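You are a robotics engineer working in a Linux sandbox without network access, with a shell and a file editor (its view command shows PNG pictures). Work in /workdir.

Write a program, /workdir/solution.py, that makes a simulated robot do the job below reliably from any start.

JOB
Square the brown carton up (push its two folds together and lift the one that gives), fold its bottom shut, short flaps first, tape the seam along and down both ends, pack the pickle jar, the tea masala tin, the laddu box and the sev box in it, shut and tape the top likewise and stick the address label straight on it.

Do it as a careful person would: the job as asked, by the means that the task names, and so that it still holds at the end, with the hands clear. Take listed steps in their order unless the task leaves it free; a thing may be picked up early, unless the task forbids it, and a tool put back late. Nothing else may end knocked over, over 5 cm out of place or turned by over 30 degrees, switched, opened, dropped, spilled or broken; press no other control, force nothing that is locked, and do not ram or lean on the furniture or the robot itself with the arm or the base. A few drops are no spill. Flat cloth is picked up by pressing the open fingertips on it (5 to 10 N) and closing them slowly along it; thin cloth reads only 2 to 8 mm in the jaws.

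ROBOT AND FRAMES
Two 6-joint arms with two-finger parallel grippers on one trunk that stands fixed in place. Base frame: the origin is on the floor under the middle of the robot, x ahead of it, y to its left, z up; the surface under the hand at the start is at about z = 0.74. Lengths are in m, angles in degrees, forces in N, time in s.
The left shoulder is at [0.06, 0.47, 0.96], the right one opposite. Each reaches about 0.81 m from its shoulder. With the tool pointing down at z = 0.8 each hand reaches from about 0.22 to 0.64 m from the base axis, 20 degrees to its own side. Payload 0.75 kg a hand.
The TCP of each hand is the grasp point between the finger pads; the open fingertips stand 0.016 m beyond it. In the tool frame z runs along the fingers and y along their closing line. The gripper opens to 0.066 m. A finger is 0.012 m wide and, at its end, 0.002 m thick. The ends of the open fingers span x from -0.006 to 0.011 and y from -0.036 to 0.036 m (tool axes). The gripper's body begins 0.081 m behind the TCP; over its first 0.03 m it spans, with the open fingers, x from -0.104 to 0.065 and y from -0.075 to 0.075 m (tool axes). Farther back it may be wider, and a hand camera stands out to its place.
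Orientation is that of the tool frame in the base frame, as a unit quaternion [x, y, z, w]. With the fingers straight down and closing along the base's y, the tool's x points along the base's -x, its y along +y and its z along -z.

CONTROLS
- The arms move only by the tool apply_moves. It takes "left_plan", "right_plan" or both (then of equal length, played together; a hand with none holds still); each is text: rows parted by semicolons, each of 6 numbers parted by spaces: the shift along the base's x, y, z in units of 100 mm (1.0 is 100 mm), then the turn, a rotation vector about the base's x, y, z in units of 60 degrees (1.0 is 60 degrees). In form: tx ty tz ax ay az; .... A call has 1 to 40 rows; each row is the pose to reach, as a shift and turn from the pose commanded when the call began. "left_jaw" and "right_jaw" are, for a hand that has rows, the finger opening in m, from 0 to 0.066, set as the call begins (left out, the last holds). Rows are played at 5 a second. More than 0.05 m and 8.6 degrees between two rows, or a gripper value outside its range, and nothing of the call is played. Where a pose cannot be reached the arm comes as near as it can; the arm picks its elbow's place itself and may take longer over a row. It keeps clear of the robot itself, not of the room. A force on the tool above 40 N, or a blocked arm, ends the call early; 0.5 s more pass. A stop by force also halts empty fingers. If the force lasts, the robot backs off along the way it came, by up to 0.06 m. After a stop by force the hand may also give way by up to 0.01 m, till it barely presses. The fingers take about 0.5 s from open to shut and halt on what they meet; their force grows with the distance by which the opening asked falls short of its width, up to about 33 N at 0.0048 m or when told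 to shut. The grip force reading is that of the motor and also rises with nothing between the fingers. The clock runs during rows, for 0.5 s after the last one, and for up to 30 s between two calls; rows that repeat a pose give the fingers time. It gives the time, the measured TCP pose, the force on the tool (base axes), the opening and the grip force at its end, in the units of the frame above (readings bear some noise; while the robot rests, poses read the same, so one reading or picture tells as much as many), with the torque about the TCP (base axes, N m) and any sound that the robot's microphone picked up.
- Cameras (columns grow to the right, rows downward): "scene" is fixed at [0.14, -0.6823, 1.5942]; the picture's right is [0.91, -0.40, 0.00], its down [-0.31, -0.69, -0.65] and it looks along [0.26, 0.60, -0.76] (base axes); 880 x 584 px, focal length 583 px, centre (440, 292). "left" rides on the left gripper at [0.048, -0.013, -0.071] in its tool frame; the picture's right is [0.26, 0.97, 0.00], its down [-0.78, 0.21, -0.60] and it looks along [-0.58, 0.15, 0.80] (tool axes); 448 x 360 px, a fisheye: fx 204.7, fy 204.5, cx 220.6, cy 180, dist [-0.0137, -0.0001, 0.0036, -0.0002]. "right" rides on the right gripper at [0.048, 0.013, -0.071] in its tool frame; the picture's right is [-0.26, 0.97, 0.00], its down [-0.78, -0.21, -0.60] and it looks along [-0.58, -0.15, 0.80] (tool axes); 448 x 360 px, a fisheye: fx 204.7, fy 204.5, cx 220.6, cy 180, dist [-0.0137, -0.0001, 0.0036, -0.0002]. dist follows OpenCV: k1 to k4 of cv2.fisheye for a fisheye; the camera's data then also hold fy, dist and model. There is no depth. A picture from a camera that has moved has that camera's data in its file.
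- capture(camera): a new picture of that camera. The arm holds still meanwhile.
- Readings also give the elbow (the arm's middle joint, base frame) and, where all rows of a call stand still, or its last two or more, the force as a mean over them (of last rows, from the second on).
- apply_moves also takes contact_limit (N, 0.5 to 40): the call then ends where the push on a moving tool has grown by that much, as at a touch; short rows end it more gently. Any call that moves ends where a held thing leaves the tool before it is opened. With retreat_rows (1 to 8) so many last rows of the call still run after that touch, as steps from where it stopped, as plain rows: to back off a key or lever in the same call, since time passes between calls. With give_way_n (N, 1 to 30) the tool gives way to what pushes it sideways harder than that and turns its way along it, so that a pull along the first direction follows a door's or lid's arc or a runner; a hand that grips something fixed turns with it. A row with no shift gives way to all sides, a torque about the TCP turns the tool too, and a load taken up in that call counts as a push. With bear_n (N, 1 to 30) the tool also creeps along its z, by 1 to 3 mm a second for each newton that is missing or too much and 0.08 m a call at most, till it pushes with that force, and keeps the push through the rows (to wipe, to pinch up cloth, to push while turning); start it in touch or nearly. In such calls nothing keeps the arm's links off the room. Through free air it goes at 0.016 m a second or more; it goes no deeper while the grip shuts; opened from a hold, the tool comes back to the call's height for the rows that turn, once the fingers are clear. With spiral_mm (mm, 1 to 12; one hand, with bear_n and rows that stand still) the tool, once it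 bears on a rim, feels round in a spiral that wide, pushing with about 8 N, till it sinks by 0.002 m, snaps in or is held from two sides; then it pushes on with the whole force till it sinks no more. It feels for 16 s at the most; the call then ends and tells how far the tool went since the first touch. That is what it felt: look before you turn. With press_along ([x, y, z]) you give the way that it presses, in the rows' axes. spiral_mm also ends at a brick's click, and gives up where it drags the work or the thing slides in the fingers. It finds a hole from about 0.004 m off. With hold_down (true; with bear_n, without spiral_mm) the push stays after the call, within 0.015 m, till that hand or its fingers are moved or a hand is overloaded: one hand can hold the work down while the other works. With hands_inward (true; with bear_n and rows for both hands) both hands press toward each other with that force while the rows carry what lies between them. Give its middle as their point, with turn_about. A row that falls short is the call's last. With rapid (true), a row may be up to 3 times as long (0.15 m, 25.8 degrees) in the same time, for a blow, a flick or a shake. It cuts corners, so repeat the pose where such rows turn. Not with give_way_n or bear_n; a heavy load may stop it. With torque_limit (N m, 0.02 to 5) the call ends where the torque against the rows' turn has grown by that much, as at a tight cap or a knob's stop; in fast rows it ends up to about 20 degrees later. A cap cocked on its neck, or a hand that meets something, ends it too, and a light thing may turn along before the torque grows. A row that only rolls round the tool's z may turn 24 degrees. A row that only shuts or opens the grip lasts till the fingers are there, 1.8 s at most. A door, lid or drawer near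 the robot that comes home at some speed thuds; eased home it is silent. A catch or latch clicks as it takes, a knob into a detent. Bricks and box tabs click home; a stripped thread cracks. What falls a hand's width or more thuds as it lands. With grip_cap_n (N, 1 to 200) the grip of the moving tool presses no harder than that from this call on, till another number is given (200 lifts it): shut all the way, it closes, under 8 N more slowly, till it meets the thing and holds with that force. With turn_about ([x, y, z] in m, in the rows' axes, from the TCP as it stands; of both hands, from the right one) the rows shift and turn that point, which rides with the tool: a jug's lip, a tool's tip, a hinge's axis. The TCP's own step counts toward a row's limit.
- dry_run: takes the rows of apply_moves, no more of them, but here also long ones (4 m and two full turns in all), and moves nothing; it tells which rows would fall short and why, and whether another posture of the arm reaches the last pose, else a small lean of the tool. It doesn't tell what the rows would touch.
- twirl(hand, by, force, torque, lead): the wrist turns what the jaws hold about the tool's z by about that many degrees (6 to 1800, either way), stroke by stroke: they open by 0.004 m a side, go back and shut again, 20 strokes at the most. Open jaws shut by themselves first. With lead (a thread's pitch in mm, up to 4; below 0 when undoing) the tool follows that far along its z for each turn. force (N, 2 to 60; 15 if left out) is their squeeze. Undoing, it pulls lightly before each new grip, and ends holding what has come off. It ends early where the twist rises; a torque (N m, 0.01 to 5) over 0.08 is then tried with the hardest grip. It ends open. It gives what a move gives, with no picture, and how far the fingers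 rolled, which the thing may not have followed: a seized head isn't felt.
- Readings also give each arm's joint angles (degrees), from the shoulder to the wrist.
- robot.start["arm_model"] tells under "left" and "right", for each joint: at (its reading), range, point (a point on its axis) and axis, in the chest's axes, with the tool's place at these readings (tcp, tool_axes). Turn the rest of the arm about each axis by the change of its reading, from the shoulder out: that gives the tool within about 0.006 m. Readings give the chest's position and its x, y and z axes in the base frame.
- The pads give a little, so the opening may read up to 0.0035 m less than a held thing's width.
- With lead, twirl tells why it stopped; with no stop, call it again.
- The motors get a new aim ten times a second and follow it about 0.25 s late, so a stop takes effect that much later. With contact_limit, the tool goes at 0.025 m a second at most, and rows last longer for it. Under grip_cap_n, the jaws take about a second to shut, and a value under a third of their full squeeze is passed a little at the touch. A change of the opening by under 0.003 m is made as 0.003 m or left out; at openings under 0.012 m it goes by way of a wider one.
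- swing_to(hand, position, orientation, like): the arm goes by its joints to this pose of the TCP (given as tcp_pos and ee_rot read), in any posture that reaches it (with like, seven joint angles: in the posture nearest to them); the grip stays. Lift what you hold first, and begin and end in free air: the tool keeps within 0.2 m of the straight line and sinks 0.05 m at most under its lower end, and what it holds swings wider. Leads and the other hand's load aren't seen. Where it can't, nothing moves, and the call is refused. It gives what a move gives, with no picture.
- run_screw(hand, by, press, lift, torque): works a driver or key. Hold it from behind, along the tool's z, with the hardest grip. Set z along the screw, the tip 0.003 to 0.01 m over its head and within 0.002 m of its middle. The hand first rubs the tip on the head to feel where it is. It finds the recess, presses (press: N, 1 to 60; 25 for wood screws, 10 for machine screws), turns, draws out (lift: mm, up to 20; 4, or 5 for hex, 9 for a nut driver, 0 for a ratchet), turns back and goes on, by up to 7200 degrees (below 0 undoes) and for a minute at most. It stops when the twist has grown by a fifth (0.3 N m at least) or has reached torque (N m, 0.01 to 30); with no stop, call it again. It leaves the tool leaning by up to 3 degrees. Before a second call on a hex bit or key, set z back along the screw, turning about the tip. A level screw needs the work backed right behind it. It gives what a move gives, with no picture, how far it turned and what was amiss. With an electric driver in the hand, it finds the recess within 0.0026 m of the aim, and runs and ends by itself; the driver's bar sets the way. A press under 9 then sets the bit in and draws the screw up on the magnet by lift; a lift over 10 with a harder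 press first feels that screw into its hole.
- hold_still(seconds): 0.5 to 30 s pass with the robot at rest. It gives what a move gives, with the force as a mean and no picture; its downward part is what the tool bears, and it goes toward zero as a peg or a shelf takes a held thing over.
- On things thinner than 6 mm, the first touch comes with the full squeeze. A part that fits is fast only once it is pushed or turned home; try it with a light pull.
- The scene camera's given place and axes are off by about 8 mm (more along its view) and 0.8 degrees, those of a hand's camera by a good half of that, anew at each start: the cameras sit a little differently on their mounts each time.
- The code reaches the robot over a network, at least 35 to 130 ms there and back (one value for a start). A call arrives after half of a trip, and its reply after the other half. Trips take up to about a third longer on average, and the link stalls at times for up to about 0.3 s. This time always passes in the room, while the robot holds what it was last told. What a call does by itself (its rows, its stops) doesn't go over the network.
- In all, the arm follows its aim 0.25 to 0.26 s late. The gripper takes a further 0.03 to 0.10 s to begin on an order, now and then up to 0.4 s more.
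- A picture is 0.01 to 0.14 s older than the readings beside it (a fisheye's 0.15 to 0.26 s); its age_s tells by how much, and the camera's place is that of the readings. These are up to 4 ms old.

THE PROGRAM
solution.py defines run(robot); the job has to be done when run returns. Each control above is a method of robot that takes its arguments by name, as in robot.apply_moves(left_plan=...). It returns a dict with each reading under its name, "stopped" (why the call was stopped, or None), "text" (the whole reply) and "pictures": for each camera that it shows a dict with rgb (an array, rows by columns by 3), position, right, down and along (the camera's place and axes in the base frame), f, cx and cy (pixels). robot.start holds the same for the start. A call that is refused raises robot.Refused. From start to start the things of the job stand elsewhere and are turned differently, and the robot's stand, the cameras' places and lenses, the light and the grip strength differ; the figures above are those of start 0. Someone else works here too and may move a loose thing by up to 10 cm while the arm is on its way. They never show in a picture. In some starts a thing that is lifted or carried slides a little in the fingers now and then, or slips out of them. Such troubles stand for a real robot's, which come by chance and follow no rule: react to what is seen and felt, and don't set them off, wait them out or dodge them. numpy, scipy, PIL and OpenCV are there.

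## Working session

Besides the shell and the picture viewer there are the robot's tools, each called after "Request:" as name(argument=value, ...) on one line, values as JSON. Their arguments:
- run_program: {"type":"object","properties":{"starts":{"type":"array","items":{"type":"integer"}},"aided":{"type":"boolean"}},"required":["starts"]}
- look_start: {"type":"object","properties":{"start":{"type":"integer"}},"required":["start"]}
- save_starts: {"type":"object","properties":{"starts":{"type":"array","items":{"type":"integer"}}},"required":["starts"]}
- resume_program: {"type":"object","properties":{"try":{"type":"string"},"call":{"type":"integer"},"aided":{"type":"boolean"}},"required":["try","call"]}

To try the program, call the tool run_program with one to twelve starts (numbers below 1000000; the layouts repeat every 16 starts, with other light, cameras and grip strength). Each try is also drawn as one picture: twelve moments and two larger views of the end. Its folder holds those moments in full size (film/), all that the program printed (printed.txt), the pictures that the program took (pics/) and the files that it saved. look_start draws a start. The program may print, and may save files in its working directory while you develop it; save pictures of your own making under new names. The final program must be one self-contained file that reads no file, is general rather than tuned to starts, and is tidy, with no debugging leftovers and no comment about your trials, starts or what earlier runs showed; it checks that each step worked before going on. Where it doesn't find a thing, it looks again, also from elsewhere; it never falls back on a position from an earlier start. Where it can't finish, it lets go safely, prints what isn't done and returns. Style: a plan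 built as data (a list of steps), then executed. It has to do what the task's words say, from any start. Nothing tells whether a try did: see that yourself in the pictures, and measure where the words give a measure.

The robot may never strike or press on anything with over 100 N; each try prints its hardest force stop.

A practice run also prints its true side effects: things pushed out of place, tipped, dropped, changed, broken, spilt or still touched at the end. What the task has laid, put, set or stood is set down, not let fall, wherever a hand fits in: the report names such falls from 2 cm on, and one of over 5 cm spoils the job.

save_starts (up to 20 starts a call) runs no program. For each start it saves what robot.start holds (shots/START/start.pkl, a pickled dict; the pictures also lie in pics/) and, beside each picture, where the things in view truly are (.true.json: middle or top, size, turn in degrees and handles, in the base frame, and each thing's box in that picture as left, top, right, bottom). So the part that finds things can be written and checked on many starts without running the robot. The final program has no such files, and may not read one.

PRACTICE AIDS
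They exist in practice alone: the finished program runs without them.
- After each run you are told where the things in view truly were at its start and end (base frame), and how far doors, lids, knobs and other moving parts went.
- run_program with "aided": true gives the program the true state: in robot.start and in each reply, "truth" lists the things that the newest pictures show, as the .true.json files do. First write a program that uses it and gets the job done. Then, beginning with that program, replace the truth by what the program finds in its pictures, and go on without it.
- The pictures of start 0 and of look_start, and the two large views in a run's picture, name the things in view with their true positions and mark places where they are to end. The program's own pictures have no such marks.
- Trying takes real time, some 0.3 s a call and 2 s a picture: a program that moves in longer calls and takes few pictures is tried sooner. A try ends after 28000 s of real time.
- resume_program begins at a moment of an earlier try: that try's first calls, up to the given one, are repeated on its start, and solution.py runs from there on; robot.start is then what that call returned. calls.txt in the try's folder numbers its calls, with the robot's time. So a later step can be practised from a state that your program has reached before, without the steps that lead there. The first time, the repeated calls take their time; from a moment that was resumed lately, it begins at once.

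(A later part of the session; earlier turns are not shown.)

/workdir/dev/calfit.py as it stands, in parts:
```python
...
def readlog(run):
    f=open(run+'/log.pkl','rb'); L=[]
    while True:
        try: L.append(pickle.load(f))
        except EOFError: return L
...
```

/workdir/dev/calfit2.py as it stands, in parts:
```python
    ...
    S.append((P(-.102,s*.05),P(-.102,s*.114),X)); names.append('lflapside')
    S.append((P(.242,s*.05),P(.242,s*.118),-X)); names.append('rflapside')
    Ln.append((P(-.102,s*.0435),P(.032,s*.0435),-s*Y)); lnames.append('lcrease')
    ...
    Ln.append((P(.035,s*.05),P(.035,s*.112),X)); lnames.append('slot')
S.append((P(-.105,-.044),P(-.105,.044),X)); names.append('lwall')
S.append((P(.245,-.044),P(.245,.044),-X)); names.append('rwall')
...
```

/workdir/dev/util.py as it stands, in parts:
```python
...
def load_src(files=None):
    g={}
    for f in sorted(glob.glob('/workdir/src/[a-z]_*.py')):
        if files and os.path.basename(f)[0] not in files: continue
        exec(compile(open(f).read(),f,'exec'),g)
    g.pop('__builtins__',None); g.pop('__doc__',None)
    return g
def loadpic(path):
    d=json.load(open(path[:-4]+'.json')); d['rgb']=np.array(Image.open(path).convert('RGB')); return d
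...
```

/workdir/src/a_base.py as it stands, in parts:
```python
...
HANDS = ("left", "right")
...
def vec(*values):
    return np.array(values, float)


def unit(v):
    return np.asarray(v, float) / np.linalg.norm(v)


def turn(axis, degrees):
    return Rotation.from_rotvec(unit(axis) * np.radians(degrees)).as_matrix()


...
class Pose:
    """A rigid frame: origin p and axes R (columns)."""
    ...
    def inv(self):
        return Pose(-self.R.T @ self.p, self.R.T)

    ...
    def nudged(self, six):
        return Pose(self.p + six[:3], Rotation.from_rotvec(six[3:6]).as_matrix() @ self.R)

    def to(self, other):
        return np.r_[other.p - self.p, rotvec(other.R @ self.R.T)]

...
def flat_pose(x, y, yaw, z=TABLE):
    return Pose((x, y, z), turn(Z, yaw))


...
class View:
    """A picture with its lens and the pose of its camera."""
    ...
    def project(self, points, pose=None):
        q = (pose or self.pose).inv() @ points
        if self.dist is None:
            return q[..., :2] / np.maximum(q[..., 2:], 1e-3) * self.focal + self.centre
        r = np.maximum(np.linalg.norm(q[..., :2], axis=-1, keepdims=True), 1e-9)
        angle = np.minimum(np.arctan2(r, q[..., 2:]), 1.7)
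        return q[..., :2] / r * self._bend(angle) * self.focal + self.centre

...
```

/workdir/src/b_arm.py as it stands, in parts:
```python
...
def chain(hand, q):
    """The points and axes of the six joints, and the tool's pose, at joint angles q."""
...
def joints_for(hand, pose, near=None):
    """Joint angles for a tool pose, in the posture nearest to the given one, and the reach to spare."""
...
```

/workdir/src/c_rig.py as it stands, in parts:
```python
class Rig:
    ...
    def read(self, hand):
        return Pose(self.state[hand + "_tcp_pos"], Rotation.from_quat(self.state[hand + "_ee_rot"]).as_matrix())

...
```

```bash
cd /workdir/dev; sed -i 's/s\*.0435/s*.0439/g; s/s\*.047)/s*.0478)/g; s/P(.242,s\*.05),P(.242,s\*.118)/P(.2417,s*.05),P(.2417,s*.118)/; s/P(-.105,-.044),P(-.105,.044)/P(-.1046,-.044),P(-.1046,.044)/' calfit2.py; python3 calfit2.py | head -1; cat > calfit3.py <<'E'
from calfit import *
D=pickle.load(open('tmp/D.pkl','rb'))
def torques(h,q):
    pts,ax,T=chain(h,q)
    # masses (kg) and places, roughly those of the arm
    m=[(0.8,pts[1]*0.33+pts[2]*0.67,2),(0.32,pts[2]*0.65+pts[3]*0.35,3),(0.41,pts[2]*0.17+pts[3]*0.83,4),(0.115,T@vec(0,0,-0.155),5),(0.6,T@vec(-0.012,0,-0.11),6)]
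    tau=np.zeros(6)
    for mass,c,n in m:
        for j in range(n): tau[j]+=ax[j]@np.cross(c-pts[j],-9.81*mass*Z)
    return tau
def model(d,x,feat):
    h,q=d['h'],d['q']; tau=torques(h,q)
    dq=x[:6].copy(); k=12
    for name,j in feat:
        if name=='c': dq[j]+=x[k]*tau[j]
        if name=='b': dq[j]+=x[k]*np.tanh(tau[j]/0.03)
        if name=='d': dq[j]+=x[k]*np.sign(q[j]-d['prev'][j])
        if name=='g': dq[j]+=x[k]*q[j]/57
        if name=='s': dq[j]+=x[k]*np.sin(np.radians(q[j]))
        if name=='k': dq[j]+=x[k]*np.cos(np.radians(q[j]))
        k+=1
    F0=chain(h,q)[2]; F1=chain(h,q+dq)[2]
    E=Pose(x[6:9]/1000,Rotation.from_rotvec(np.radians(x[9:12])).as_matrix())
    T=F1@F0.inv()@Pose(*d['T'])
    cam=F1@F0.inv()@Pose(*d['P0'])
    M=T.inv()@cam
    cam=T@Pose(M.p+E.p,E.R@M.R)
    G=flat_pose(x[-3]/1000,x[-2]/1000,x[-1],0)
    C=Pose(*d['C'])
    return Pose(C.p)@G@Pose(-C.p)@cam
def fitm(DD,feat,show=False):
    Ws=[np.linalg.inv(np.linalg.cholesky(d['cov']+np.diag([.0003**2]*3+[.001**2]*3))) for d in DD]
    n=12+len(feat)+3
    def raw(x): return [Pose(*d['P']).to(model(d,x,feat)) for d in DD]
    def res(x): return np.r_[np.concatenate([W@r for W,r in zip(Ws,raw(x))]),x[:6]/3,x[6:9]/5,x[9:12]/0.5,x[12:-3]/2,x[-3:-1]/0.5,x[-1]/0.2]
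    r=least_squares(res,np.zeros(n),loss='soft_l1',f_scale=2)
    R=np.array(raw(r.x)); sd=np.sqrt(np.diag(np.linalg.inv(r.jac.T@r.jac)))
    print('  cost',round(r.cost,1),'rms',(np.sqrt((R**2).mean(0))*1000).round(1),'off',r.x[:6].round(2),'mount',r.x[6:12].round(1),{f'{a}{j+1}':round(float(v),2) for (a,j),v in zip(feat,r.x[12:-3])})
    if show:
        print('sd',sd.round(2))
    return r,R
if __name__=='__main__':
  for s in (8,3):
    for h in HANDS:
        DD=[d for d in D if d['s']==s and d['h']==h and d['e']<0.4 and len(d['fun'])>100]
        print(s,h,len(DD))
        fitm(DD,[])
        fitm(DD,[('c',1),('c',2),('c',3),('c',4)])
        fitm(DD,[('c',1),('c',2),('c',3),('c',4),('b',3),('b',4),('b',5),('d',0),('d',1),('d',2),('d',3),('d',4),('d',5)])
E
time python3 calfit3.py
```

```text
{'shorttip': 0.09, 'longtip': 0.12, 'lflapside': -0.15, 'rflapside': -0.29, 'lwall': -0.3, 'lcrease': 0.02, 'rcrease': 0.08, 'slot': 0.03, 'rwall': -0.28}
8 left 30
  cost 330.5 rms [2.4 2.1 2.4 6.  7.5 2.1] off [-0.34 -0.25  0.1   1.73 -0.94 -5.54] mount [-3.   2.6 -1.5  0.2 -0.1  0.1] {}
  cost 291.9 rms [2.5 2.1 2.3 6.  7.8 1.9] off [-0.36 -0.42 -1.79  1.76 -0.91 -5.63] mount [-3.   2.6 -0.3  0.2 -0.1  0.1] {'c2': -0.01, 'c3': 0.59, 'c4': 0.77, 'c5': -0.16}
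  cost 276.5 rms [2.5 2.1 2.2 5.6 7.7 1.8] off [-0.38 -0.32 -2.3   1.8  -0.88 -5.66] mount [-3.   2.5 -0.4  0.1 -0.1  0.1] {'c2': -0.02, 'c3': 0.74, 'c4': 0.69, 'c5': 0.2, 'b4': 0.02, 'b5': -0.1, 'b6': -0.01, 'd1': -0.02, 'd2': 0.05, 'd3': 0.0, 'd4': -0.0, 'd5': -0.03, 'd6': 0.01}
8 right 30
  cost 195.0 rms [1.8 1.6 2.2 5.1 5.3 2.1] off [ 0.03  0.11 -0.13 -0.63  0.65  2.37] mount [-2.4  0.5  2.1 -0.2 -0.   0.1] {}
  cost 188.1 rms [1.7 1.6 2.1 5.3 5.  2. ] off [ 0.03  0.2  -0.54 -0.63  0.67  2.35] mount [-2.5  0.4  2.4 -0.2 -0.   0.1] {'c2': -0.02, 'c3': 0.11, 'c4': 0.16, 'c5': 0.03}
  cost 179.9 rms [1.7 1.6 2.1 5.1 5.  2.1] off [ 0.03  0.29 -0.4  -0.62  0.69  2.33] mount [-2.6  0.4  2.5 -0.2 -0.   0.1] {'c2': -0.03, 'c3': 0.07, 'c4': 0.32, 'c5': -0.45, 'b4': -0.04, 'b5': 0.05, 'b6': 0.0, 'd1': -0.0, 'd2': -0.01, 'd3': -0.04, 'd4': 0.01, 'd5': -0.05, 'd6': -0.04}
3 left 30
  cost 175.3 rms [2.1 1.4 1.8 5.  5.2 1.7] off [ 0.43  0.    0.38 -0.22 -2.22  3.54] mount [ 0.6 -2.6 -4.8 -0.3  0.3 -0. ] {}
  cost 170.8 rms [2.1 1.5 1.8 4.9 5.3 1.6] off [ 0.46 -0.15  0.11 -0.24 -2.27  3.59] mount [ 0.6 -2.7 -4.9 -0.3  0.3 -0. ] {'c2': 0.01, 'c3': 0.11, 'c4': -0.11, 'c5': 0.03}
  cost 162.7 rms [2.1 1.5 1.8 4.9 5.2 1.6] off [ 0.45 -0.12  0.04 -0.24 -2.3   3.55] mount [ 0.6 -2.6 -5.  -0.3  0.3 -0. ] {'c2': 0.01, 'c3': 0.14, 'c4': 0.25, 'c5': 0.1, 'b4': -0.08, 'b5': -0.01, 'b6': -0.05, 'd1': -0.02, 'd2': -0.0, 'd3': -0.03, 'd4': -0.02, 'd5': -0.0, 'd6': -0.03}
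3 right 30
  cost 144.2 rms [2.  1.  1.2 3.2 6.1 1.5] off [ 1.86  0.1   0.16 -3.89 -2.72  2.27] mount [-1.9  0.  -2.7 -0.4 -0.3  0. ] {}
  cost 135.4 rms [1.9 1.  1.1 3.2 6.  1.4] off [ 1.89 -0.09 -0.07 -3.9  -2.74  2.25] mount [-1.9  0.1 -2.5 -0.4 -0.3  0.1] {'c2': 0.01, 'c3': 0.12, 'c4': 0.32, 'c5': -0.24}
  cost 131.8 rms [1.9 1.  1.1 3.3 6.  1.4] off [ 1.89 -0.08  0.08 -3.9  -2.75  2.28] mount [-1.9  0.2 -2.5 -0.4 -0.3  0. ] {'c2': 0.0, 'c3': 0.08, 'c4': 0.48, 'c5': -0.23, 'b4': -0.03, 'b5': -0.0, 'b6': 0.07, 'd1': -0.0, 'd2': 0.0, 'd3': -0.02, 'd4': -0.01, 'd5': -0.0, 'd6': -0.0}
real	1m9.515s
user	1m9.651s
sys	0m0.048s
```

```bash
cd /workdir; python3 - <<'E'
s=open('src/a_base.py').read()
s=s.replace('''def turn(axis, degrees):
    return Rotation.from_rotvec(unit(axis) * np.radians(degrees)).as_matrix()
''','''def rotation(vector):
    return cv2.Rodrigues(np.array(vector, float))[0]


def turn(axis, degrees):
    return rotation(unit(axis) * np.radians(degrees))
''').replace("Rotation.from_rotvec(six[3:6]).as_matrix() @ self.R","rotation(six[3:6]) @ self.R")
open('src/a_base.py','w').write(s)
E
cd dev; cat > calfit4.py <<'E'
from calfit3 import *
def fitb(DD,feat,intr=True,show=False):
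    V=[View(loadpic(d['f'])) for d in DD]; f0=V[0].focal.copy(); c0=V[0].centre.copy()
    for d in DD: d['pts']=Pose(*d['C'])@d['obs'][0][:,0]
    n=4+12+len(feat)+3
    def raw(y):
        x=y[4:]; out=[]
        for d,v in zip(DD,V):
            v.focal=f0*(1+y[0]/100); v.centre=c0+y[1:3]
            v.dist=np.array([-0.0137+y[3]/100, -0.0001, 0.0036, -0.0002])
            out.append(((v.project(d['pts'],model(d,x,feat))-d['obs'][1])*d['obs'][2]).sum(1))
        return out
    def res(y):
        x=y[4:]
        return np.r_[np.concatenate(raw(y))/0.3/2,x[:6]/3,x[6:9]/5,x[9:12]/0.5,x[12:-3]/2,x[-3:-1]/0.5,x[-1]/0.2,y[:4]/(3 if intr else 0.001)]
    r=least_squares(res,np.zeros(n),loss='soft_l1',f_scale=1,max_nfev=15)
    x=r.x[4:]; R=raw(r.x)
    print('  cost',round(r.cost,1),'med',np.median(np.abs(np.concatenate(R))).round(3),'intr',r.x[:4].round(2),'off',x[:6].round(2),'mount',x[6:12].round(1),'G',x[-3:].round(1),{f'{a}{j+1}':round(float(v),2) for (a,j),v in zip(feat,x[12:-3])})
    if show: print(np.array([np.median(np.abs(a)) for a in R]).round(2))
if __name__=='__main__':
  for s in (8,3):
    for h in HANDS:
        DD=[d for d in D if d['s']==s and d['h']==h and d['e']<0.4 and len(d['fun'])>100]
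        print(s,h,len(DD),np.median([d['e'] for d in DD]))
        fitb(DD,[],False)
        fitb(DD,[],True)
        fitb(DD,[('c',1),('c',2),('c',3),('c',4),('b',3),('b',4),('b',5),('d',0),('d',1),('d',2),('d',3),('d',4),('d',5)],show=True)
E
time python3 calfit4.py
```

```text
8 left 30 0.13159198862313734
  cost 2401.8 med 0.465 intr [ 0.   -0.01  0.   -0.  ] off [-0.19 -0.29  0.24  1.59 -0.92 -3.16] mount [-0.4  0.9 -0.7 -0.4 -0.5  2.5] G [-0.4  0.4  0.3] {}
  cost 1241.7 med 0.277 intr [ 0.21  0.38  0.99 -0.17] off [-0.36  0.07 -0.25  1.45 -0.84 -5.64] mount [-2.3  2.4 -3.  -0.1 -0.4  0.2] G [-3.8  0.5  0.4] {}
  cost 1070.9 med 0.253 intr [ 0.12  0.11  0.6  -0.2 ] off [-0.35 -0.48 -0.7   1.52 -0.91 -5.74] mount [-2.7  2.1  0.1 -0.  -0.3  0.1] G [-3.3  0.7  0.4] {'c2': 0.01, 'c3': 0.24, 'c4': 0.79, 'c5': 0.39, 'b4': -0.01, 'b5': -0.03, 'b6': -0.02, 'd1': 0.0, 'd2': 0.02, 'd3': -0.01, 'd4': 0.01, 'd5': -0.03, 'd6': -0.01}
[0.24 0.26 0.33 0.31 0.41 0.3  0.34 0.22 0.26 0.23 0.29 0.3  0.25 0.23 0.47 0.23 0.23 0.23 0.21 0.26 0.24 0.26 0.24 0.18 0.27 0.29 0.28 0.18 0.32 0.19]
8 right 30 0.13315540209333376
  cost 1392.2 med 0.3 intr [ 0.01 -0.   -0.    0.  ] off [ 0.06  0.32 -0.42 -0.71  0.76  1.45] mount [-1.2  0.3  1.1 -0.4 -0.2  0.9] G [0.8 1.1 0.6] {}
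  cost 1057.8 med 0.262 intr [ 0.08  0.21 -0.35 -0.22] off [ 0.01  0.15 -0.16 -0.69  0.66  2.7 ] mount [-2.1  0.2  1.6 -0.3  0.  -0.4] G [0.8 2.1 0.6] {}
  cost 989.5 med 0.252 intr [ 0.11  0.44  0.47 -0.12] off [-0.    0.08 -0.42 -0.7   0.65  2.31] mount [-2.3  0.4  1.5 -0.3 -0.2 -0. ] G [0.9 2.4 0.6] {'c2': -0.0, 'c3': 0.11, 'c4': 0.08, 'c5': -0.34, 'b4': 0.01, 'b5': 0.03, 'b6': -0.03, 'd1': -0.02, 'd2': -0.02, 'd3': -0.04, 'd4': -0.01, 'd5': -0.03, 'd6': 0.0}
[0.21 0.26 0.19 0.17 0.28 0.34 0.38 0.42 0.2  0.25 0.24 0.21 0.46 0.4  0.28 0.25 0.16 0.28 0.24 0.29 0.27 0.24 0.25 0.21 0.3  0.21 0.24 0.16 0.21 0.21]
3 left 30 0.14128562790038923
  cost 1591.8 med 0.302 intr [ 0.03  0.   -0.   -0.  ] off [ 0.53 -0.28  0.6  -0.22 -2.2   2.6 ] mount [ 1.  -2.2 -2.9 -0.2  0.1 -1. ] G [-1.9  2.3  0.6] {}
  cost 1009.1 med 0.248 intr [ 0.04  0.98 -0.1  -0.45] off [ 0.34  0.13  0.23 -0.23 -2.09  3.73] mount [ 0.8 -2.3 -5.2 -0.6  0.3  0. ] G [-3.7  1.1  0.6] {}
  cost 882.2 med 0.229 intr [ 0.05  0.94  0.05 -0.43] off [ 0.54 -0.29  0.87 -0.22 -2.14  3.17] mount [ 0.7 -2.9 -5.  -0.6  0.3 -0.5] G [-1.6  1.7  0.8] {'c2': 0.03, 'c3': -0.12, 'c4': 0.44, 'c5': 0.2, 'b4': -0.06, 'b5': -0.0, 'b6': -0.02, 'd1': -0.0, 'd2': 0.0, 'd3': -0.03, 'd4': -0.02, 'd5': 0.0, 'd6': -0.04}
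[0.21 0.2  0.17 0.19 0.16 0.27 0.24 0.29 0.17 0.19 0.2  0.39 0.32 0.29 0.23 0.3  0.15 0.16 0.24 0.51 0.27 0.28 0.21 0.29 0.31 0.29 0.16 0.35 0.16 0.17]
3 right 30 0.12443412550454944
  cost 1776.4 med 0.35 intr [-0.08  0.01  0.   -0.  ] off [ 1.85 -0.16  0.47 -3.78 -2.72  1.29] mount [-0.2  0.2 -0.5 -0.5 -0.8  1.1] G [-0.3 -0.1 -0.3] {}
  cost 842.7 med 0.236 intr [-0.23  0.1  -0.41 -0.29] off [ 1.79  0.25  0.01 -3.88 -2.65  2.7 ] mount [-2.3 -0.1 -2.2 -0.4 -0.3 -0.4] G [-2.1 -0.9 -0.3] {}
  cost 721.8 med 0.207 intr [-0.32 -0.01 -0.68 -0.29] off [ 1.88 -0.07 -0.24 -3.91 -2.72  1.86] mount [-2.7  0.5 -1.6 -0.4 -0.2  0.5] G [-1.  -0.6 -0.4] {'c2': 0.02, 'c3': 0.16, 'c4': 0.28, 'c5': -0.2, 'b4': -0.01, 'b5': 0.0, 'b6': 0.1, 'd1': -0.01, 'd2': -0.01, 'd3': -0.02, 'd4': -0.02, 'd5': 0.0, 'd6': -0.03}
[0.16 0.28 0.14 0.3  0.24 0.23 0.13 0.17 0.11 0.15 0.11 0.16 0.23 0.21 0.24 0.2  0.18 0.19 0.21 0.26 0.24 0.21 0.2  0.17 0.17 0.32 0.21 0.28 0.25 0.26]
real	1m27.450s
user	1m42.013s
sys	0m0.175s
```

```bash
cd /workdir/dev; cat > fric.py <<'E'
from calfit3 import *
def stpose(st,h): return Pose(st[h+'_tcp_pos'],Rotation.from_quat(st[h+'_ee_rot']).as_matrix())
def jac(h,q):
    pts,ax,T=chain(h,q); return np.c_[np.cross(ax,T.p-pts),ax].T
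sc=np.r_[[10.0]*3,[3/np.pi]*3]
for run,s in [('runs/004_start8',8),('runs/004_start3',3)]:
    st0=pickle.load(open(f'shots/{s}/start.pkl','rb'))
    aim={h:stpose(st0,h) for h in HANDS}; R={h:[] for h in HANDS}
    for r in readlog(run):
        if r['name']!='apply_moves': continue
        for h in HANDS:
            if h+'_plan' not in r['kw']: continue
            rows=np.array([[float(x) for x in a.split()] for a in r['kw'][h+'_plan'].split(';')])/sc
            q=np.delete(r['state'][h+'_joint angles'],2)
            q0=joints_for(h,aim[h],q)[0]
            aim[h]=aim[h].nudged(rows[-1]); qc=joints_for(h,aim[h],q)[0]; qm=joints_for(h,stpose(r['state'],h),q)[0]
            w=np.r_[r['state'].get(h+'_mean force',r['state'][h+'_ft_force']),r['state'][h+'_torque']]
            R[h].append(np.r_[qc-qm,qc-q0,jac(h,q).T@w,torques(h,q)])
    for h in HANDS:
        A=np.array(R[h]); print(s,h)
        for j in range(6):
            e,d,t,g=A[:,j],A[:,6+j],A[:,12+j],A[:,18+j]
            k=np.abs(d)>4
            M=np.c_[np.sign(d),np.sign(d)*np.abs(g),g,np.ones(len(d))][k]
            c=np.linalg.lstsq(M[:,[0,3]],e[k],rcond=None)[0]
            c2=np.linalg.lstsq(M,e[k],rcond=None)[0]
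            kp=np.polyfit(e,t,1)
            print('  J',j+1,'fric,bias',c.round(2),'res',np.std(e[k]-M[:,[0,3]]@c).round(2),'| full',c2.round(2),np.std(e[k]-M@c2).round(2),'|g|',np.abs(g).mean().round(1),'Nm/deg',kp.round(3),np.std(t-np.polyval(kp,e)).round(2))
E
python3 fric.py
```

```text
Traceback (most recent call last):
  File "/workdir/dev/fric.py", line 15, in <module>
    q0=joints_for(h,aim[h],q)[0]
       ~~~~~~~~~~^^^^^^^^^^^^
  File "/workdir/src/b_arm.py", line 53, in joints_for
    return min(options, key=lambda q: np.abs(q - near).sum()), spare
           ~~~^^^^^^^^^^^^^^^^^^^^^^^^^^^^^^^^^^^^^^^^^^^^^^^
  File "/workdir/src/b_arm.py", line 53, in <lambda>
    return min(options, key=lambda q: np.abs(q - near).sum()), spare
                                      ~~~~~~~~~~~~~~~~~~~~^^
KeyError: '__builtins__'
```

```bash
cd /workdir/dev; sed -i "s/    g.pop('__builtins__',None); g.pop('__doc__',None)/    g={k:v for k,v in g.items() if not k.startswith('__')}/" util.py; python3 fric.py
```

```text
8 left
  J 1 fric,bias [0.25 0.13] res 0.35 | full [0.25 0.   0.   0.13] 0.35 |g| 0.0 Nm/deg [-0.039 -0.01 ] 0.29
  J 2 fric,bias [ 0.98 -0.8 ] res 0.73 | full [ 0.93  0.03 -0.2   0.47] 0.67 |g| 6.3 Nm/deg [-0.009  0.13 ] 0.35
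  J 3 fric,bias [0.54 0.57] res 1.04 | full [-3.26  1.11 -2.    7.4 ] 1.02 |g| 3.4 Nm/deg [-0.328  0.151] 0.96
  J 4 fric,bias [0.62 0.03] res 1.19 | full [-0.12  3.97 -1.64 -0.08] 1.04 |g| 0.1 Nm/deg [0.017 0.003] 0.07
  J 5 fric,bias [ 0.2  -0.97] res 1.11 | full [ 0.06  4.    3.86 -1.09] 1.09 |g| 0.1 Nm/deg [0.056 0.044] 0.77
  J 6 fric,bias [0.26 0.16] res 1.07 | full [  0.06  18.95 -23.17   0.3 ] 0.99 |g| 0.0 Nm/deg [ 0.003 -0.004] 0.02
8 right
  J 1 fric,bias [0.45 0.22] res 0.54 | full [0.45 0.   0.   0.22] 0.54 |g| 0.0 Nm/deg [ 0.001 -0.015] 0.4
  J 2 fric,bias [ 0.92 -0.83] res 1.61 | full [ 1.03  0.03 -0.57  2.98] 1.37 |g| 6.5 Nm/deg [-0.017  0.223] 0.31
  J 3 fric,bias [0.02 2.11] res 2.58 | full [-5.71  1.66 -2.69 11.33] 2.55 |g| 3.4 Nm/deg [0.006 0.095] 1.16
  J 4 fric,bias [ 1.11 -0.09] res 2.62 | full [ 0.61  0.9  -5.63 -0.02] 2.23 |g| 0.2 Nm/deg [-0.004  0.018] 0.12
  J 5 fric,bias [ 0.76 -1.87] res 2.0 | full [ 0.9  -0.53  1.17 -1.98] 2.0 |g| 0.1 Nm/deg [-0.035  0.003] 0.9
  J 6 fric,bias [ 0.92 -0.32] res 3.14 | full [  0.89  -4.03 -47.74  -0.47] 3.05 |g| 0.0 Nm/deg [ 0.002 -0.003] 0.02
3 left
  J 1 fric,bias [ 1.04 -0.82] res 4.53 | full [ 1.04  0.    0.   -0.82] 4.53 |g| 0.0 Nm/deg [0.018 0.018] 0.35
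  J 2 fric,bias [ 1.28 -1.36] res 1.34 | full [ 1.17  0.02 -0.04 -1.08] 1.34 |g| 6.9 Nm/deg [-0.012  0.283] 0.44
  J 3 fric,bias [ 0.92 -0.13] res 4.46 | full [ 56.63 -16.15  17.34 -59.94] 3.53 |g| 3.5 Nm/deg [-0.03   0.042] 1.26
  J 4 fric,bias [3.64 2.84] res 15.15 | full [ 10.71 -45.96   0.5    3.36] 14.43 |g| 0.1 Nm/deg [0.    0.005] 0.09
  J 5 fric,bias [ 2.88 -3.85] res 15.12 | full [  7.04 -14.62  69.5  -11.05] 13.44 |g| 0.1 Nm/deg [0.002 0.017] 0.92
  J 6 fric,bias [ 2.06 -2.  ] res 11.88 | full [   5.05 -162.07   44.64   -2.29] 11.66 |g| 0.0 Nm/deg [-0. -0.] 0.02
3 right
  J 1 fric,bias [0.2  0.13] res 0.42 | full [0.2  0.   0.   0.13] 0.42 |g| 0.0 Nm/deg [-0.075  0.004] 0.33
  J 2 fric,bias [ 1.19 -0.61] res 0.96 | full [ 1.11  0.04 -0.45  2.19] 0.69 |g| 6.2 Nm/deg [-0.079  0.146] 0.43
  J 3 fric,bias [0.63 1.1 ] res 1.24 | full [-0.71  0.4  -0.12  1.51] 1.24 |g| 3.3 Nm/deg [-0.371  0.463] 1.02
  J 4 fric,bias [ 0.79 -0.46] res 1.8 | full [ 0.16  1.65 -4.45 -0.26] 1.63 |g| 0.1 Nm/deg [ 0.016 -0.003] 0.1
  J 5 fric,bias [ 0.28 -1.86] res 1.29 | full [-0.11  4.8   3.01 -1.92] 1.24 |g| 0.1 Nm/deg [0.122 0.234] 0.74
  J 6 fric,bias [0.61 0.39] res 1.97 | full [  0.04  62.99 -19.47   0.39] 1.86 |g| 0.0 Nm/deg [0.004 0.003] 0.03
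```

```bash
cd /workdir; sed -n '13,60p' runs/004_start3/log.txt | cut -c1-150 | sed -n '1,48p' | awk 'NR%2==1'; grep -n "\[[0-9]*\] " runs/004_start3/log.txt | grep -a "{" | head -5 | cut -c1-300; cd dev; python3 -c "
from calfit import *
keys={}
for run in ['runs/004_start3','runs/004_start8']:
  for r in readlog(run):
    for k,v in r['reply'].items(): keys.setdefault(k,[]).append((r['n'],v))
for k,v in keys.items():
    if k not in('truth','text'): print(k,len(v),v[0])
"
```

```text
26 left [  42.   43.   41.    6.   90. -125.] [-0.1  5.3 -4.8 -0.1  4.  -0. ] [ 0.0011  0.0012 -0.0272] [-0.8  0.2 -1.5]
30 left [  73.   13.   98.  -36.   48. -121.] [-0.2  2.4 -1.8  1.6  2.4 -1.6] [ 0.0012  0.0007 -0.0133] [ 2.  -4.9 -0.1]
34 left [ 73.  40.  50. -10.  80.   4.] [-0.4  2.3  0.5  0.9  0.3 -0.9] [ 0.0008  0.0036 -0.0273] [ 0.  -1.3 -1.3]
38 left [ 72.  55.  37. -35.  93.  33.] [-0.1 -1.3  2.8  0.7 -1.3 -0.2] [-0.0017  0.0025 -0.002 ] [-3.   8.3  0. ]
42 left [ 50.  16.  77.  10.  64. 112.] [ 0.6  2.3 -1.2 -1.6  0.7  1. ] [ 0.0021 -0.0036 -0.0147] [ 3.6 -4.7  0.1]
46 left [ 33.  17.  88.  42.  52. 119.] [ 0.6  1.  -1.4 -2.9  1.   2.3] [ 0.0003 -0.0009 -0.0066] [ 2.7 -1.4  1.3]
50 left [ 41.  46.  36.  27.  68. 137.] [ 0.3  1.5 -3.  -2.   2.4  1.6] [ 0.001   0.0014 -0.0038] [-6.7  5.1 -2.5]
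54 left [ 44.  -8. 116.  50.  48.  66.] [ 0.7  1.2 -1.  -2.2 -0.2  2.4] [ 0.0026 -0.0029 -0.0059] [ 1.5 -2.7 -0.6]
58 left [ 48.  -2. 119.  18.  27.  14.] [-0.1  1.1  0.1  0.9 -0.  -0.8] [-0.0003  0.     -0.0089] [ 1.9 -2.1 -0.7]
63 right [ 42.  -7. 117.   9.  52.   2.] [-0.6 -1.5 -0.3  0.8  1.2 -0.5] [-0.0012 -0.0026  0.0105] [0.4 0.3 2.6]
67 right [50. 12. 82.  0. 92.  0.] [-0.1  1.4 -0.1  0.7  0.6 -0.4] [-0.0017  0.0013 -0.0092] [-0.3  0.3 -2.3]
71 right [ 50.  27.  55.  -7. 107. -48.] [-0.3  3.2 -2.   0.8  2.1  0. ] [ 0.0012  0.0023 -0.0151] [-0.3 -0.9 -3. ]
75 right [ 74.  14.  89. -49.  76. -75.] [-0.3  2.5 -2.5  2.   2.4 -2.1] [-0.0001  0.0017 -0.0105] [1.7 5.4 0.4]
79 right [ 74.  23.  96. -58.  58. -68.] [-0.2 -0.9 -1.7  3.   2.1 -3.4] [-0.0008 -0.0024  0.0107] [1.2 0.4 0.7]
83 right [ 65.  -6. 122. -38.  46. -26.] [-0.4  0.9 -1.7  3.6  2.  -4. ] [-0.002   0.0007 -0.0015] [1.5 4.1 0.5]
87 right [ 25.   3. 110.  25.  64. -44.] [-0.4 -0.8 -0.8  0.7  1.8  0.1] [-0.001   0.0002  0.0105] [0.5 0.2 1.1]
91 right [  55.   25.   89.  -25.   39. -127.] [ 0.1  0.  -1.1  1.   3.2 -0.5] [-0.0024 -0.0041  0.001 ] [-3.3 -4.8  0.3]
95 right [  35.   28.   69.    6.   85. -116.] [ 0.   0.7 -1.7 -0.1  3.2 -0.1] [-0.003  -0.0026  0.0038] [-5.5 -3.1 -1.6]
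99 right [ 29.  23.  71.   5.  84. -97.] [ 0.   3.1 -2.   0.6  3.5 -0.1] [-0.0042  0.0005 -0.0151] [-0.9 -0.5 -1.6]
103 right [  47.   34.   57.   -8.   90. -133.] [-0.1  3.5 -3.2  0.3  3.8  0. ] [-0.0011 -0.0014 -0.0142] [6.1 5.7 0.4]
107 right [ 63.  19. 104. -50.  31. -86.] [-0.1  1.6 -1.9  5.   3.  -4.9] [-0.0013 -0.0028 -0.0108] [ 1.8  3.3 -1.7]
111 right [61. 26. 68. -9. 86. 41.] [-0.2 -1.4  1.7  0.6 -0.7 -0. ] [-0.0026 -0.0038  0.0029] [-1.5 -4.7 -1.1]
115 right [ 62.  34.  51.   9.  93. 119.] [ 0.8  2.2 -0.1 -1.3  0.5  0.5] [-0.0022  0.0007 -0.0202] [ 1.1  0.2 -3. ]
119 right [ 39.  12. 116.  51.  31. 114.] [ 0.7  0.7 -0.7 -5.1  1.   5.5] [-0.004  -0.0019 -0.008 ] [ 2.4  2.8 -1.6]
stopped 244 (1, None)
time_s 124 (1, 2.4)
left_tcp_pos 124 (1, [0.3513, 0.4181, 1.0177])
left_ee_rot 124 (1, [-0.001, 1.0, -0.002, -0.009])
left_ft_force 124 (1, [4.1, -1.0, 1.1])
left_torque 124 (1, [0.06, 0.07, 0.01])
left_width 124 (1, 0.0659)
left_grip_force 124 (1, 0.1)
left_joint angles 124 (1, [9.8, -10.7, 0.0, 110.0, 0.4, 81.7, 9.8])
left_elbow 124 (1, [0.063, 0.469, 1.266])
right_tcp_pos 124 (1, [0.3516, -0.4164, 1.0232])
right_ee_rot 124 (1, [-0.002, 1.0, 0.003, -0.009])
right_ft_force 124 (1, [3.4, 0.8, 2.2])
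right_torque 124 (1, [-0.05, 0.08, 0.01])
right_width 124 (1, 0.0659)
right_grip_force 124 (1, 0.1)
right_joint angles 124 (1, [10.1, -10.6, 0.0, 108.9, 0.5, 82.8, 9.7])
right_elbow 124 (1, [0.063, -0.4689, 1.266])
left joints allow a turn about the tool's z of 64 (1, [180.0, -160.0])
right joints allow a turn about the tool's z of 64 (1, [160.0, -180.0])
chest position 124 (1, [-0.0, -0.0, 0.9599])
chest axes 124 (1, [[1.0, 0.0, 0.0], [0.0, 1.0, 0.0], [0.0, 0.0, 1.0]])
left_mean force 120 (2, [-4.05, 1.47, -1.31])
right_mean force 120 (2, [3.1, 0.78, 1.17])
taken 120 (3, '')
left hand out of reach, approached as far as the arm can 1 (62, "row 6 (row 6: the arm can't take that pose from this posture; short by 0.009 m and 2.0 degrees)")
```

```bash
cd /workdir/dev; cat > fric2.py <<'E'
from calfit3 import *
def stpose(st,h): return Pose(st[h+'_tcp_pos'],Rotation.from_quat(st[h+'_ee_rot']).as_matrix())
sc=np.r_[[10.0]*3,[3/np.pi]*3]
for run,s in [('runs/004_start8',8)]:
    st0=pickle.load(open(f'shots/{s}/start.pkl','rb'))
    aim={h:stpose(st0,h) for h in HANDS}
    for r in readlog(run):
        if r['name']!='apply_moves': continue
        for h in ['right']:
            if h+'_plan' not in r['kw']: continue
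            rows=np.array([[float(x) for x in a.split()] for a in r['kw'][h+'_plan'].split(';')])/sc
            q=np.delete(r['state'][h+'_joint angles'],2)
            q0=joints_for(h,aim[h],q)[0]
            aim[h]=aim[h].nudged(rows[-1]); qc,sp=joints_for(h,aim[h],q)
            e=aim[h].to(stpose(r['state'],h))
            print(r['n'],len(rows),qc.round(0),(qc-q0).round(0),(q-qc).round(1),(e[:3]*1000).round(0),np.degrees(e[3:]).round(1),round(sp,3))
E
python3 fric2.py
```

```text
1 12 [ 10. -12. 110.   0.  81.  10.] [-48. -59.  76.  -0. -18. -48.] [-0.9  1.1 -1.8  1.   1.6 -1.1] [ 3. -1.  4.] [0.8 1.  0.1] 0.213
62 26 [ 10. -12. 110.   0.  81.  10.] [0. 0. 0. 0. 0. 0.] [-1.2  0.  -1.   1.1  1.3 -1.3] [ 0. -3.  5.] [ 1.1  0.5 -0.1] 0.213
63 10 [ 38.   7.  85.   4.  79. -20.] [ 28.  19. -26.   4.  -2. -30.] [-1.1 -0.5 -1.1  1.5  2.3 -0.6] [-2. -5.  9.] [ 0.8  1.5 -0.2] 0.12
65 5 [ 38.  13.  98.  24.  62. -30.] [  0.   5.  13.  19. -17. -10.] [-0.9 -0.5 -1.6  0.8  2.6 -0. ] [ 3. -2. 13.] [ 0.8  0.8 -0.2] 0.165
67 10 [ 50.  -5. 124.   4.  30. -60.] [ 12. -18.  26. -20. -32. -29.] [-1.2  0.9 -2.2  3.2  4.1 -3.6] [ 0. -0.  1.] [-1.2  2.6  0.9] 0.269
69 6 [ 71.  10. 102. -37.  52. -23.] [ 22.  15. -22. -41.  23.  37.] [-0.7 -0.8 -1.2  3.3  1.7 -3.9] [-1. -3.  8.] [-0.6  1.8  0.4] 0.179
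71 10 [ 65.  17.  76. -27.  73.  17.] [ -6.   7. -25.  10.  21.  40.] [-0.3 -0.6 -1.   1.8  0.8 -2.3] [-2.  1.  7.] [0.4 1.1 1.2] 0.095
73 5 [ 64.  41.  48. -22.  82.   0.] [ -1.  24. -28.   5.   9. -17.] [-0.3  0.2 -1.4  1.5  1.1 -1.2] [-1.  1.  4.] [0.4 1.3 0.3] 0.031
75 6 [52. 52. 45.  0. 82. -1.] [-11.  11.  -3.  23.  -1.  -1.] [-0.3 -0.6 -0.1  1.4  1.  -0.5] [-2. -1.  7.] [ 0.8  1.2 -0.1] 0.026
77 7 [ 58.  30.  54.   1. 102.   8.] [  5. -23.   9.   0.  20.   9.] [-0.8  1.4 -0.4  1.2  0.3 -0.6] [ 3. -0. -9.] [-0.4  1.7 -0.1] 0.042
79 6 [ 53.   6. 101.   4.  53.  16.] [ -4. -24.  47.   4. -49.   8.] [-0.3  0.9 -0.6  1.5  1.3 -1.6] [-2.  1. -4.] [-0.4  1.5  0.8] 0.177
81 6 [60. 25. 90.  7. 40. 24.] [  6.  19. -11.   3. -13.   8.] [-0.7 -1.3  0.5  1.2  1.  -1.6] [ 1. -5.  8.] [0.2 0.3 0.3] 0.136
83 7 [ 75.  19.  94. -36.  63.  57.] [ 15.  -6.   4. -43.  23.  33.] [-0.5  0.7 -0.1  0.8 -0.6 -1.6] [ 1.  0. -7.] [-0.8  0.9  0.8] 0.15
85 7 [ 71.  52.  46. -23.  83.  76.] [ -4.  33. -48.  13.  20.  18.] [ 0.2 -2.1  2.7 -0.5 -1.2 -0.6] [-2. -2.  8.] [ 0.3 -0.5  1.3] 0.027
87 9 [ 67.  28.  87. -34.  44. 126.] [ -4. -25.  41. -11. -39.  51.] [ 0.5  1.4 -0.2 -0.8  1.1  0.3] [ -2.  -2. -12.] [-2.  -0.1 -0.1] 0.127
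89 14 [ 49.  23.  98.  39.  29. 136.] [-18.  -4.  11.  73. -14.  10.] [ 0.7  1.4 -1.4 -6.2  1.5  6.1] [ -2.  -1. -12.] [-3.4  0.8 -0.2] 0.166
91 4 [ 48.  34.  86.  45.  31. 116.] [ -1.  11. -13.   6.   2. -20.] [ 0.9 -1.6  0.5 -5.5  0.3  6.2] [-5. -2.  7.] [-1.8 -0.1 -0.9] 0.123
93 8 [ 42.  -4. 119.  65.  39.  88.] [ -6. -39.  34.  20.   8. -28.] [ 0.9  0.1 -1.9 -5.8 -0.1  6.8] [1. 2. 2.] [-2.3  0.6 -0.9] 0.25
95 4 [ 32. -14. 131.  73.  43.  76.] [-10. -10.  12.   8.   4. -12.] [ 1.4 -0.3 -2.5 -5.6 -1.2  7.2] [3. 4. 7.] [-2.   0.4 -1. ] 0.301
97 4 [ 26. -14. 137.  87.  53.  55.] [ -6.   1.   6.  14.  10. -22.] [ 1.1 -1.3 -1.5 -3.2 -2.1  5.5] [1. 2. 6.] [-1.7  0.8 -1. ] 0.327
99 5 [ 20.  10. 104.  59.  71.  70.] [ -6.  23. -32. -28.  18.  15.] [ 0.5 -1.6 -0.  -0.9 -0.7  2.4] [-2.  1.  8.] [-0.8 -0.4 -0.9] 0.188
101 6 [ 22.  24.  75.  52.  72. 111.] [  1.  14. -29.  -7.   1.  41.] [ 0.5 -0.8 -0.5 -2.   0.   2.6] [-2. -1.  6.] [-1.5  0.  -1. ] 0.092
103 32 [ 79.  36.  66. -33.  93. -46.] [  58.   12.   -9.  -85.   21. -157.] [-0.7  0.1 -2.   1.7  2.4 -1.5] [-0. -2.  7.] [-0.5  1.9 -1. ] 0.068
105 7 [ 50.  21.  80.  -6.  79. -78.] [-30. -15.  14.  27. -14. -31.] [-0.2  3.4 -4.5  0.8  4.9 -0.7] [ 0.  3. -5.] [-2.5  3.1 -0.1] 0.106
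107 5 [ 39.  37.  48.   5.  92. -87.] [-11.  17. -32.  11.  14.  -9.] [-0.1  3.7 -8.3  0.8  6.8  0.4] [1. 2. 9.] [-0.8  2.1  0.2] 0.03
109 5 [ 47.  42.  43.  10.  95. -94.] [ 8.  5. -5.  5.  3. -7.] [ -0.4   4.9 -10.7   0.7   8.2   1.3] [ 3. -0.  8.] [-1.5  2.  -0.4] 0.023
111 4 [  45.   45.   43.    3.   92. -111.] [ -2.   3.  -0.  -6.  -3. -17.] [ -0.    4.8 -10.2   0.5   8.1   0.2] [0. 2. 7.] [-1.6  2.2  0.2] 0.023
113 7 [  37.   40.   67.   37.   60. -125.] [ -8.  -5.  25.  34. -32. -14.] [ 0.1  3.5 -3.8 -1.5  4.4  2.4] [ -4.  -0. -17.] [-2.8  3.6  1.1] 0.071
115 11 [ 68.  34.  78. -41.  42. -93.] [ 31.  -6.  11. -79. -18.  32.] [-0.3  2.3 -3.   4.   4.3 -4.7] [  1.  -5. -14.] [-4.   2.2 -0.8] 0.1
117 5 [ 77.  41.  64. -52.  68. -79.] [  9.   7. -14. -11.  26.  14.] [-0.3  0.4 -2.5  2.3  2.8 -3.3] [ 0. -3.  6.] [-1.7  1.5 -0.8] 0.064
119 5 [ 77.  34.  56. -48.  86. -82.] [ 0. -7. -9.  5. 18. -3.] [-0.4  4.  -4.6  1.2  3.6 -3. ] [  1.   2. -16.] [-3.7  2.  -0.9] 0.045
121 4 [ 74.  30.  64. -43.  95. -87.] [-3. -4.  8.  5.  9. -5.] [-0.   3.5 -4.2  0.4  3.4 -2.2] [-1.  5. -9.] [-2.8  1.7 -0.8] 0.062
```

```bash
cd /workdir/dev; cat > fric3.py <<'E'
from calfit3 import *
def stpose(st,h): return Pose(st[h+'_tcp_pos'],Rotation.from_quat(st[h+'_ee_rot']).as_matrix())
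def jac(h,q):
    pts,ax,T=chain(h,q); return np.c_[np.cross(ax,T.p-pts),ax].T
sc=np.r_[[10.0]*3,[3/np.pi]*3]
for run,s in [('runs/004_start8',8),('runs/004_start3',3)]:
  for h in HANDS:
    st0=pickle.load(open(f'shots/{s}/start.pkl','rb'))
    aim=stpose(st0,h); S=[]
    for r in readlog(run):
        if r['name']!='apply_moves' or h+'_plan' not in r['kw']: continue
        rows=np.array([[float(x) for x in a.split()] for a in r['kw'][h+'_plan'].split(';')])/sc
        q=np.delete(r['state'][h+'_joint angles'],2); a0=aim; aim=aim.nudged(rows[-1])
        S.append((a0,aim,q,r['state']))
    def errs(x):
        E=[];Dq=[]
        for a0,a,q,st in S:
            f=lambda a:joints_for(h,Pose(a.p+x[:3]/1000,a.R@rotation(np.radians(x[3:6]))),q)[0]
            E.append(f(a)-q); Dq.append(f(a)-f(a0))
        return np.array(E),np.array(Dq)
    def res(x):
        E,Dq=errs(x); return (E-np.tanh(Dq/1.5)*x[6:12]-x[12:18]).ravel().tolist()+list(x[12:18]*0.5)
    r=least_squares(res,np.zeros(18),loss='soft_l1',f_scale=0.3)
    print(s,h,r.x[:6].round(1),'fric',r.x[6:12].round(2),'bias',r.x[12:].round(2),'res',np.median(np.abs(r.fun[:-6].reshape(-1,6)),0).round(2)*1.5)
    E,Dq=errs(r.x)
    Tq=np.array([jac(h,q).T@np.r_[st.get(h+'_mean force',st[h+'_ft_force']),st[h+'_torque']] for _,_,q,st in S])
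    Tf=np.array([jac(h,q).T@np.r_[st.get(h+'_mean force',st[h+'_ft_force']),0,0,0] for _,_,q,st in S])
    Tm=np.array([jac(h,q).T@np.r_[0,0,0,st[h+'_torque']] for _,_,q,st in S])
    print('   kp',np.array([np.polyfit(E[:,j],(Tf if j<3 else Tm)[:,j],1)[0] for j in range(6)])*57.3,[round(np.corrcoef(E[:,j],(Tf if j<3 else Tm)[:,j])[0,1],2) for j in range(6)])
E
python3 fric3.py
```

```text
8 left [ 2.3  0.1  6.   0.3 -1.  -0.1] fric [0.19 1.06 0.6  0.21 0.36 0.19] bias [-0.13 -0.94 -0.55  0.04 -0.06 -0.  ] res [0.165 0.33  0.33  0.15  0.27  0.33 ]
   kp [ -9.5427   2.7009 -71.8974  -4.3939  -8.8538  -0.4298] [np.float64(-0.15), np.float64(0.13), np.float64(-0.81), np.float64(-0.65), np.float64(-0.74), np.float64(-0.1)]
8 right [ 3.2  0.3 15.1 -1.4 -0.8  0.2] fric [0.19 1.02 0.49 0.2  0.17 0.27] bias [-0.26 -1.05 -0.97  0.03  0.26 -0.  ] res [0.165 0.48  0.42  0.255 0.3   0.45 ]
   kp [ 15.0583   2.3164 -32.8118  -2.2898  -4.1476  -0.2796] [np.float64(0.15), np.float64(0.12), np.float64(-0.37), np.float64(-0.46), np.float64(-0.39), np.float64(-0.1)]
3 left [ 1.5 -0.8  5.4  0.7 -0.8 -0. ] fric [0.15 1.14 0.46 0.28 0.2  0.2 ] bias [-0.08 -1.18 -0.58  0.07 -0.13 -0.  ] res [0.09  0.495 0.435 0.24  0.3   0.195]
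   kp [ 1.1086  1.9651 -3.1934  0.0137 -0.0464 -0.0191] [np.float64(0.23), np.float64(0.11), np.float64(-0.17), np.float64(0.09), np.float64(-0.13), np.float64(-0.16)]
3 right [-1.7 -0.9 10.8 -1.  -0.8 -0. ] fric [0.21 1.15 0.52 0.22 0.32 0.2 ] bias [ 0.02 -1.41 -0.29 -0.04  0.12 -0.  ] res [0.09  0.39  0.21  0.27  0.225 0.315]
   kp [  -7.2719   -3.0775 -111.0183   -3.0643  -14.6453   -1.3449] [np.float64(-0.11), np.float64(-0.12), np.float64(-0.91), np.float64(-0.48), np.float64(-0.84), np.float64(-0.28)]
```

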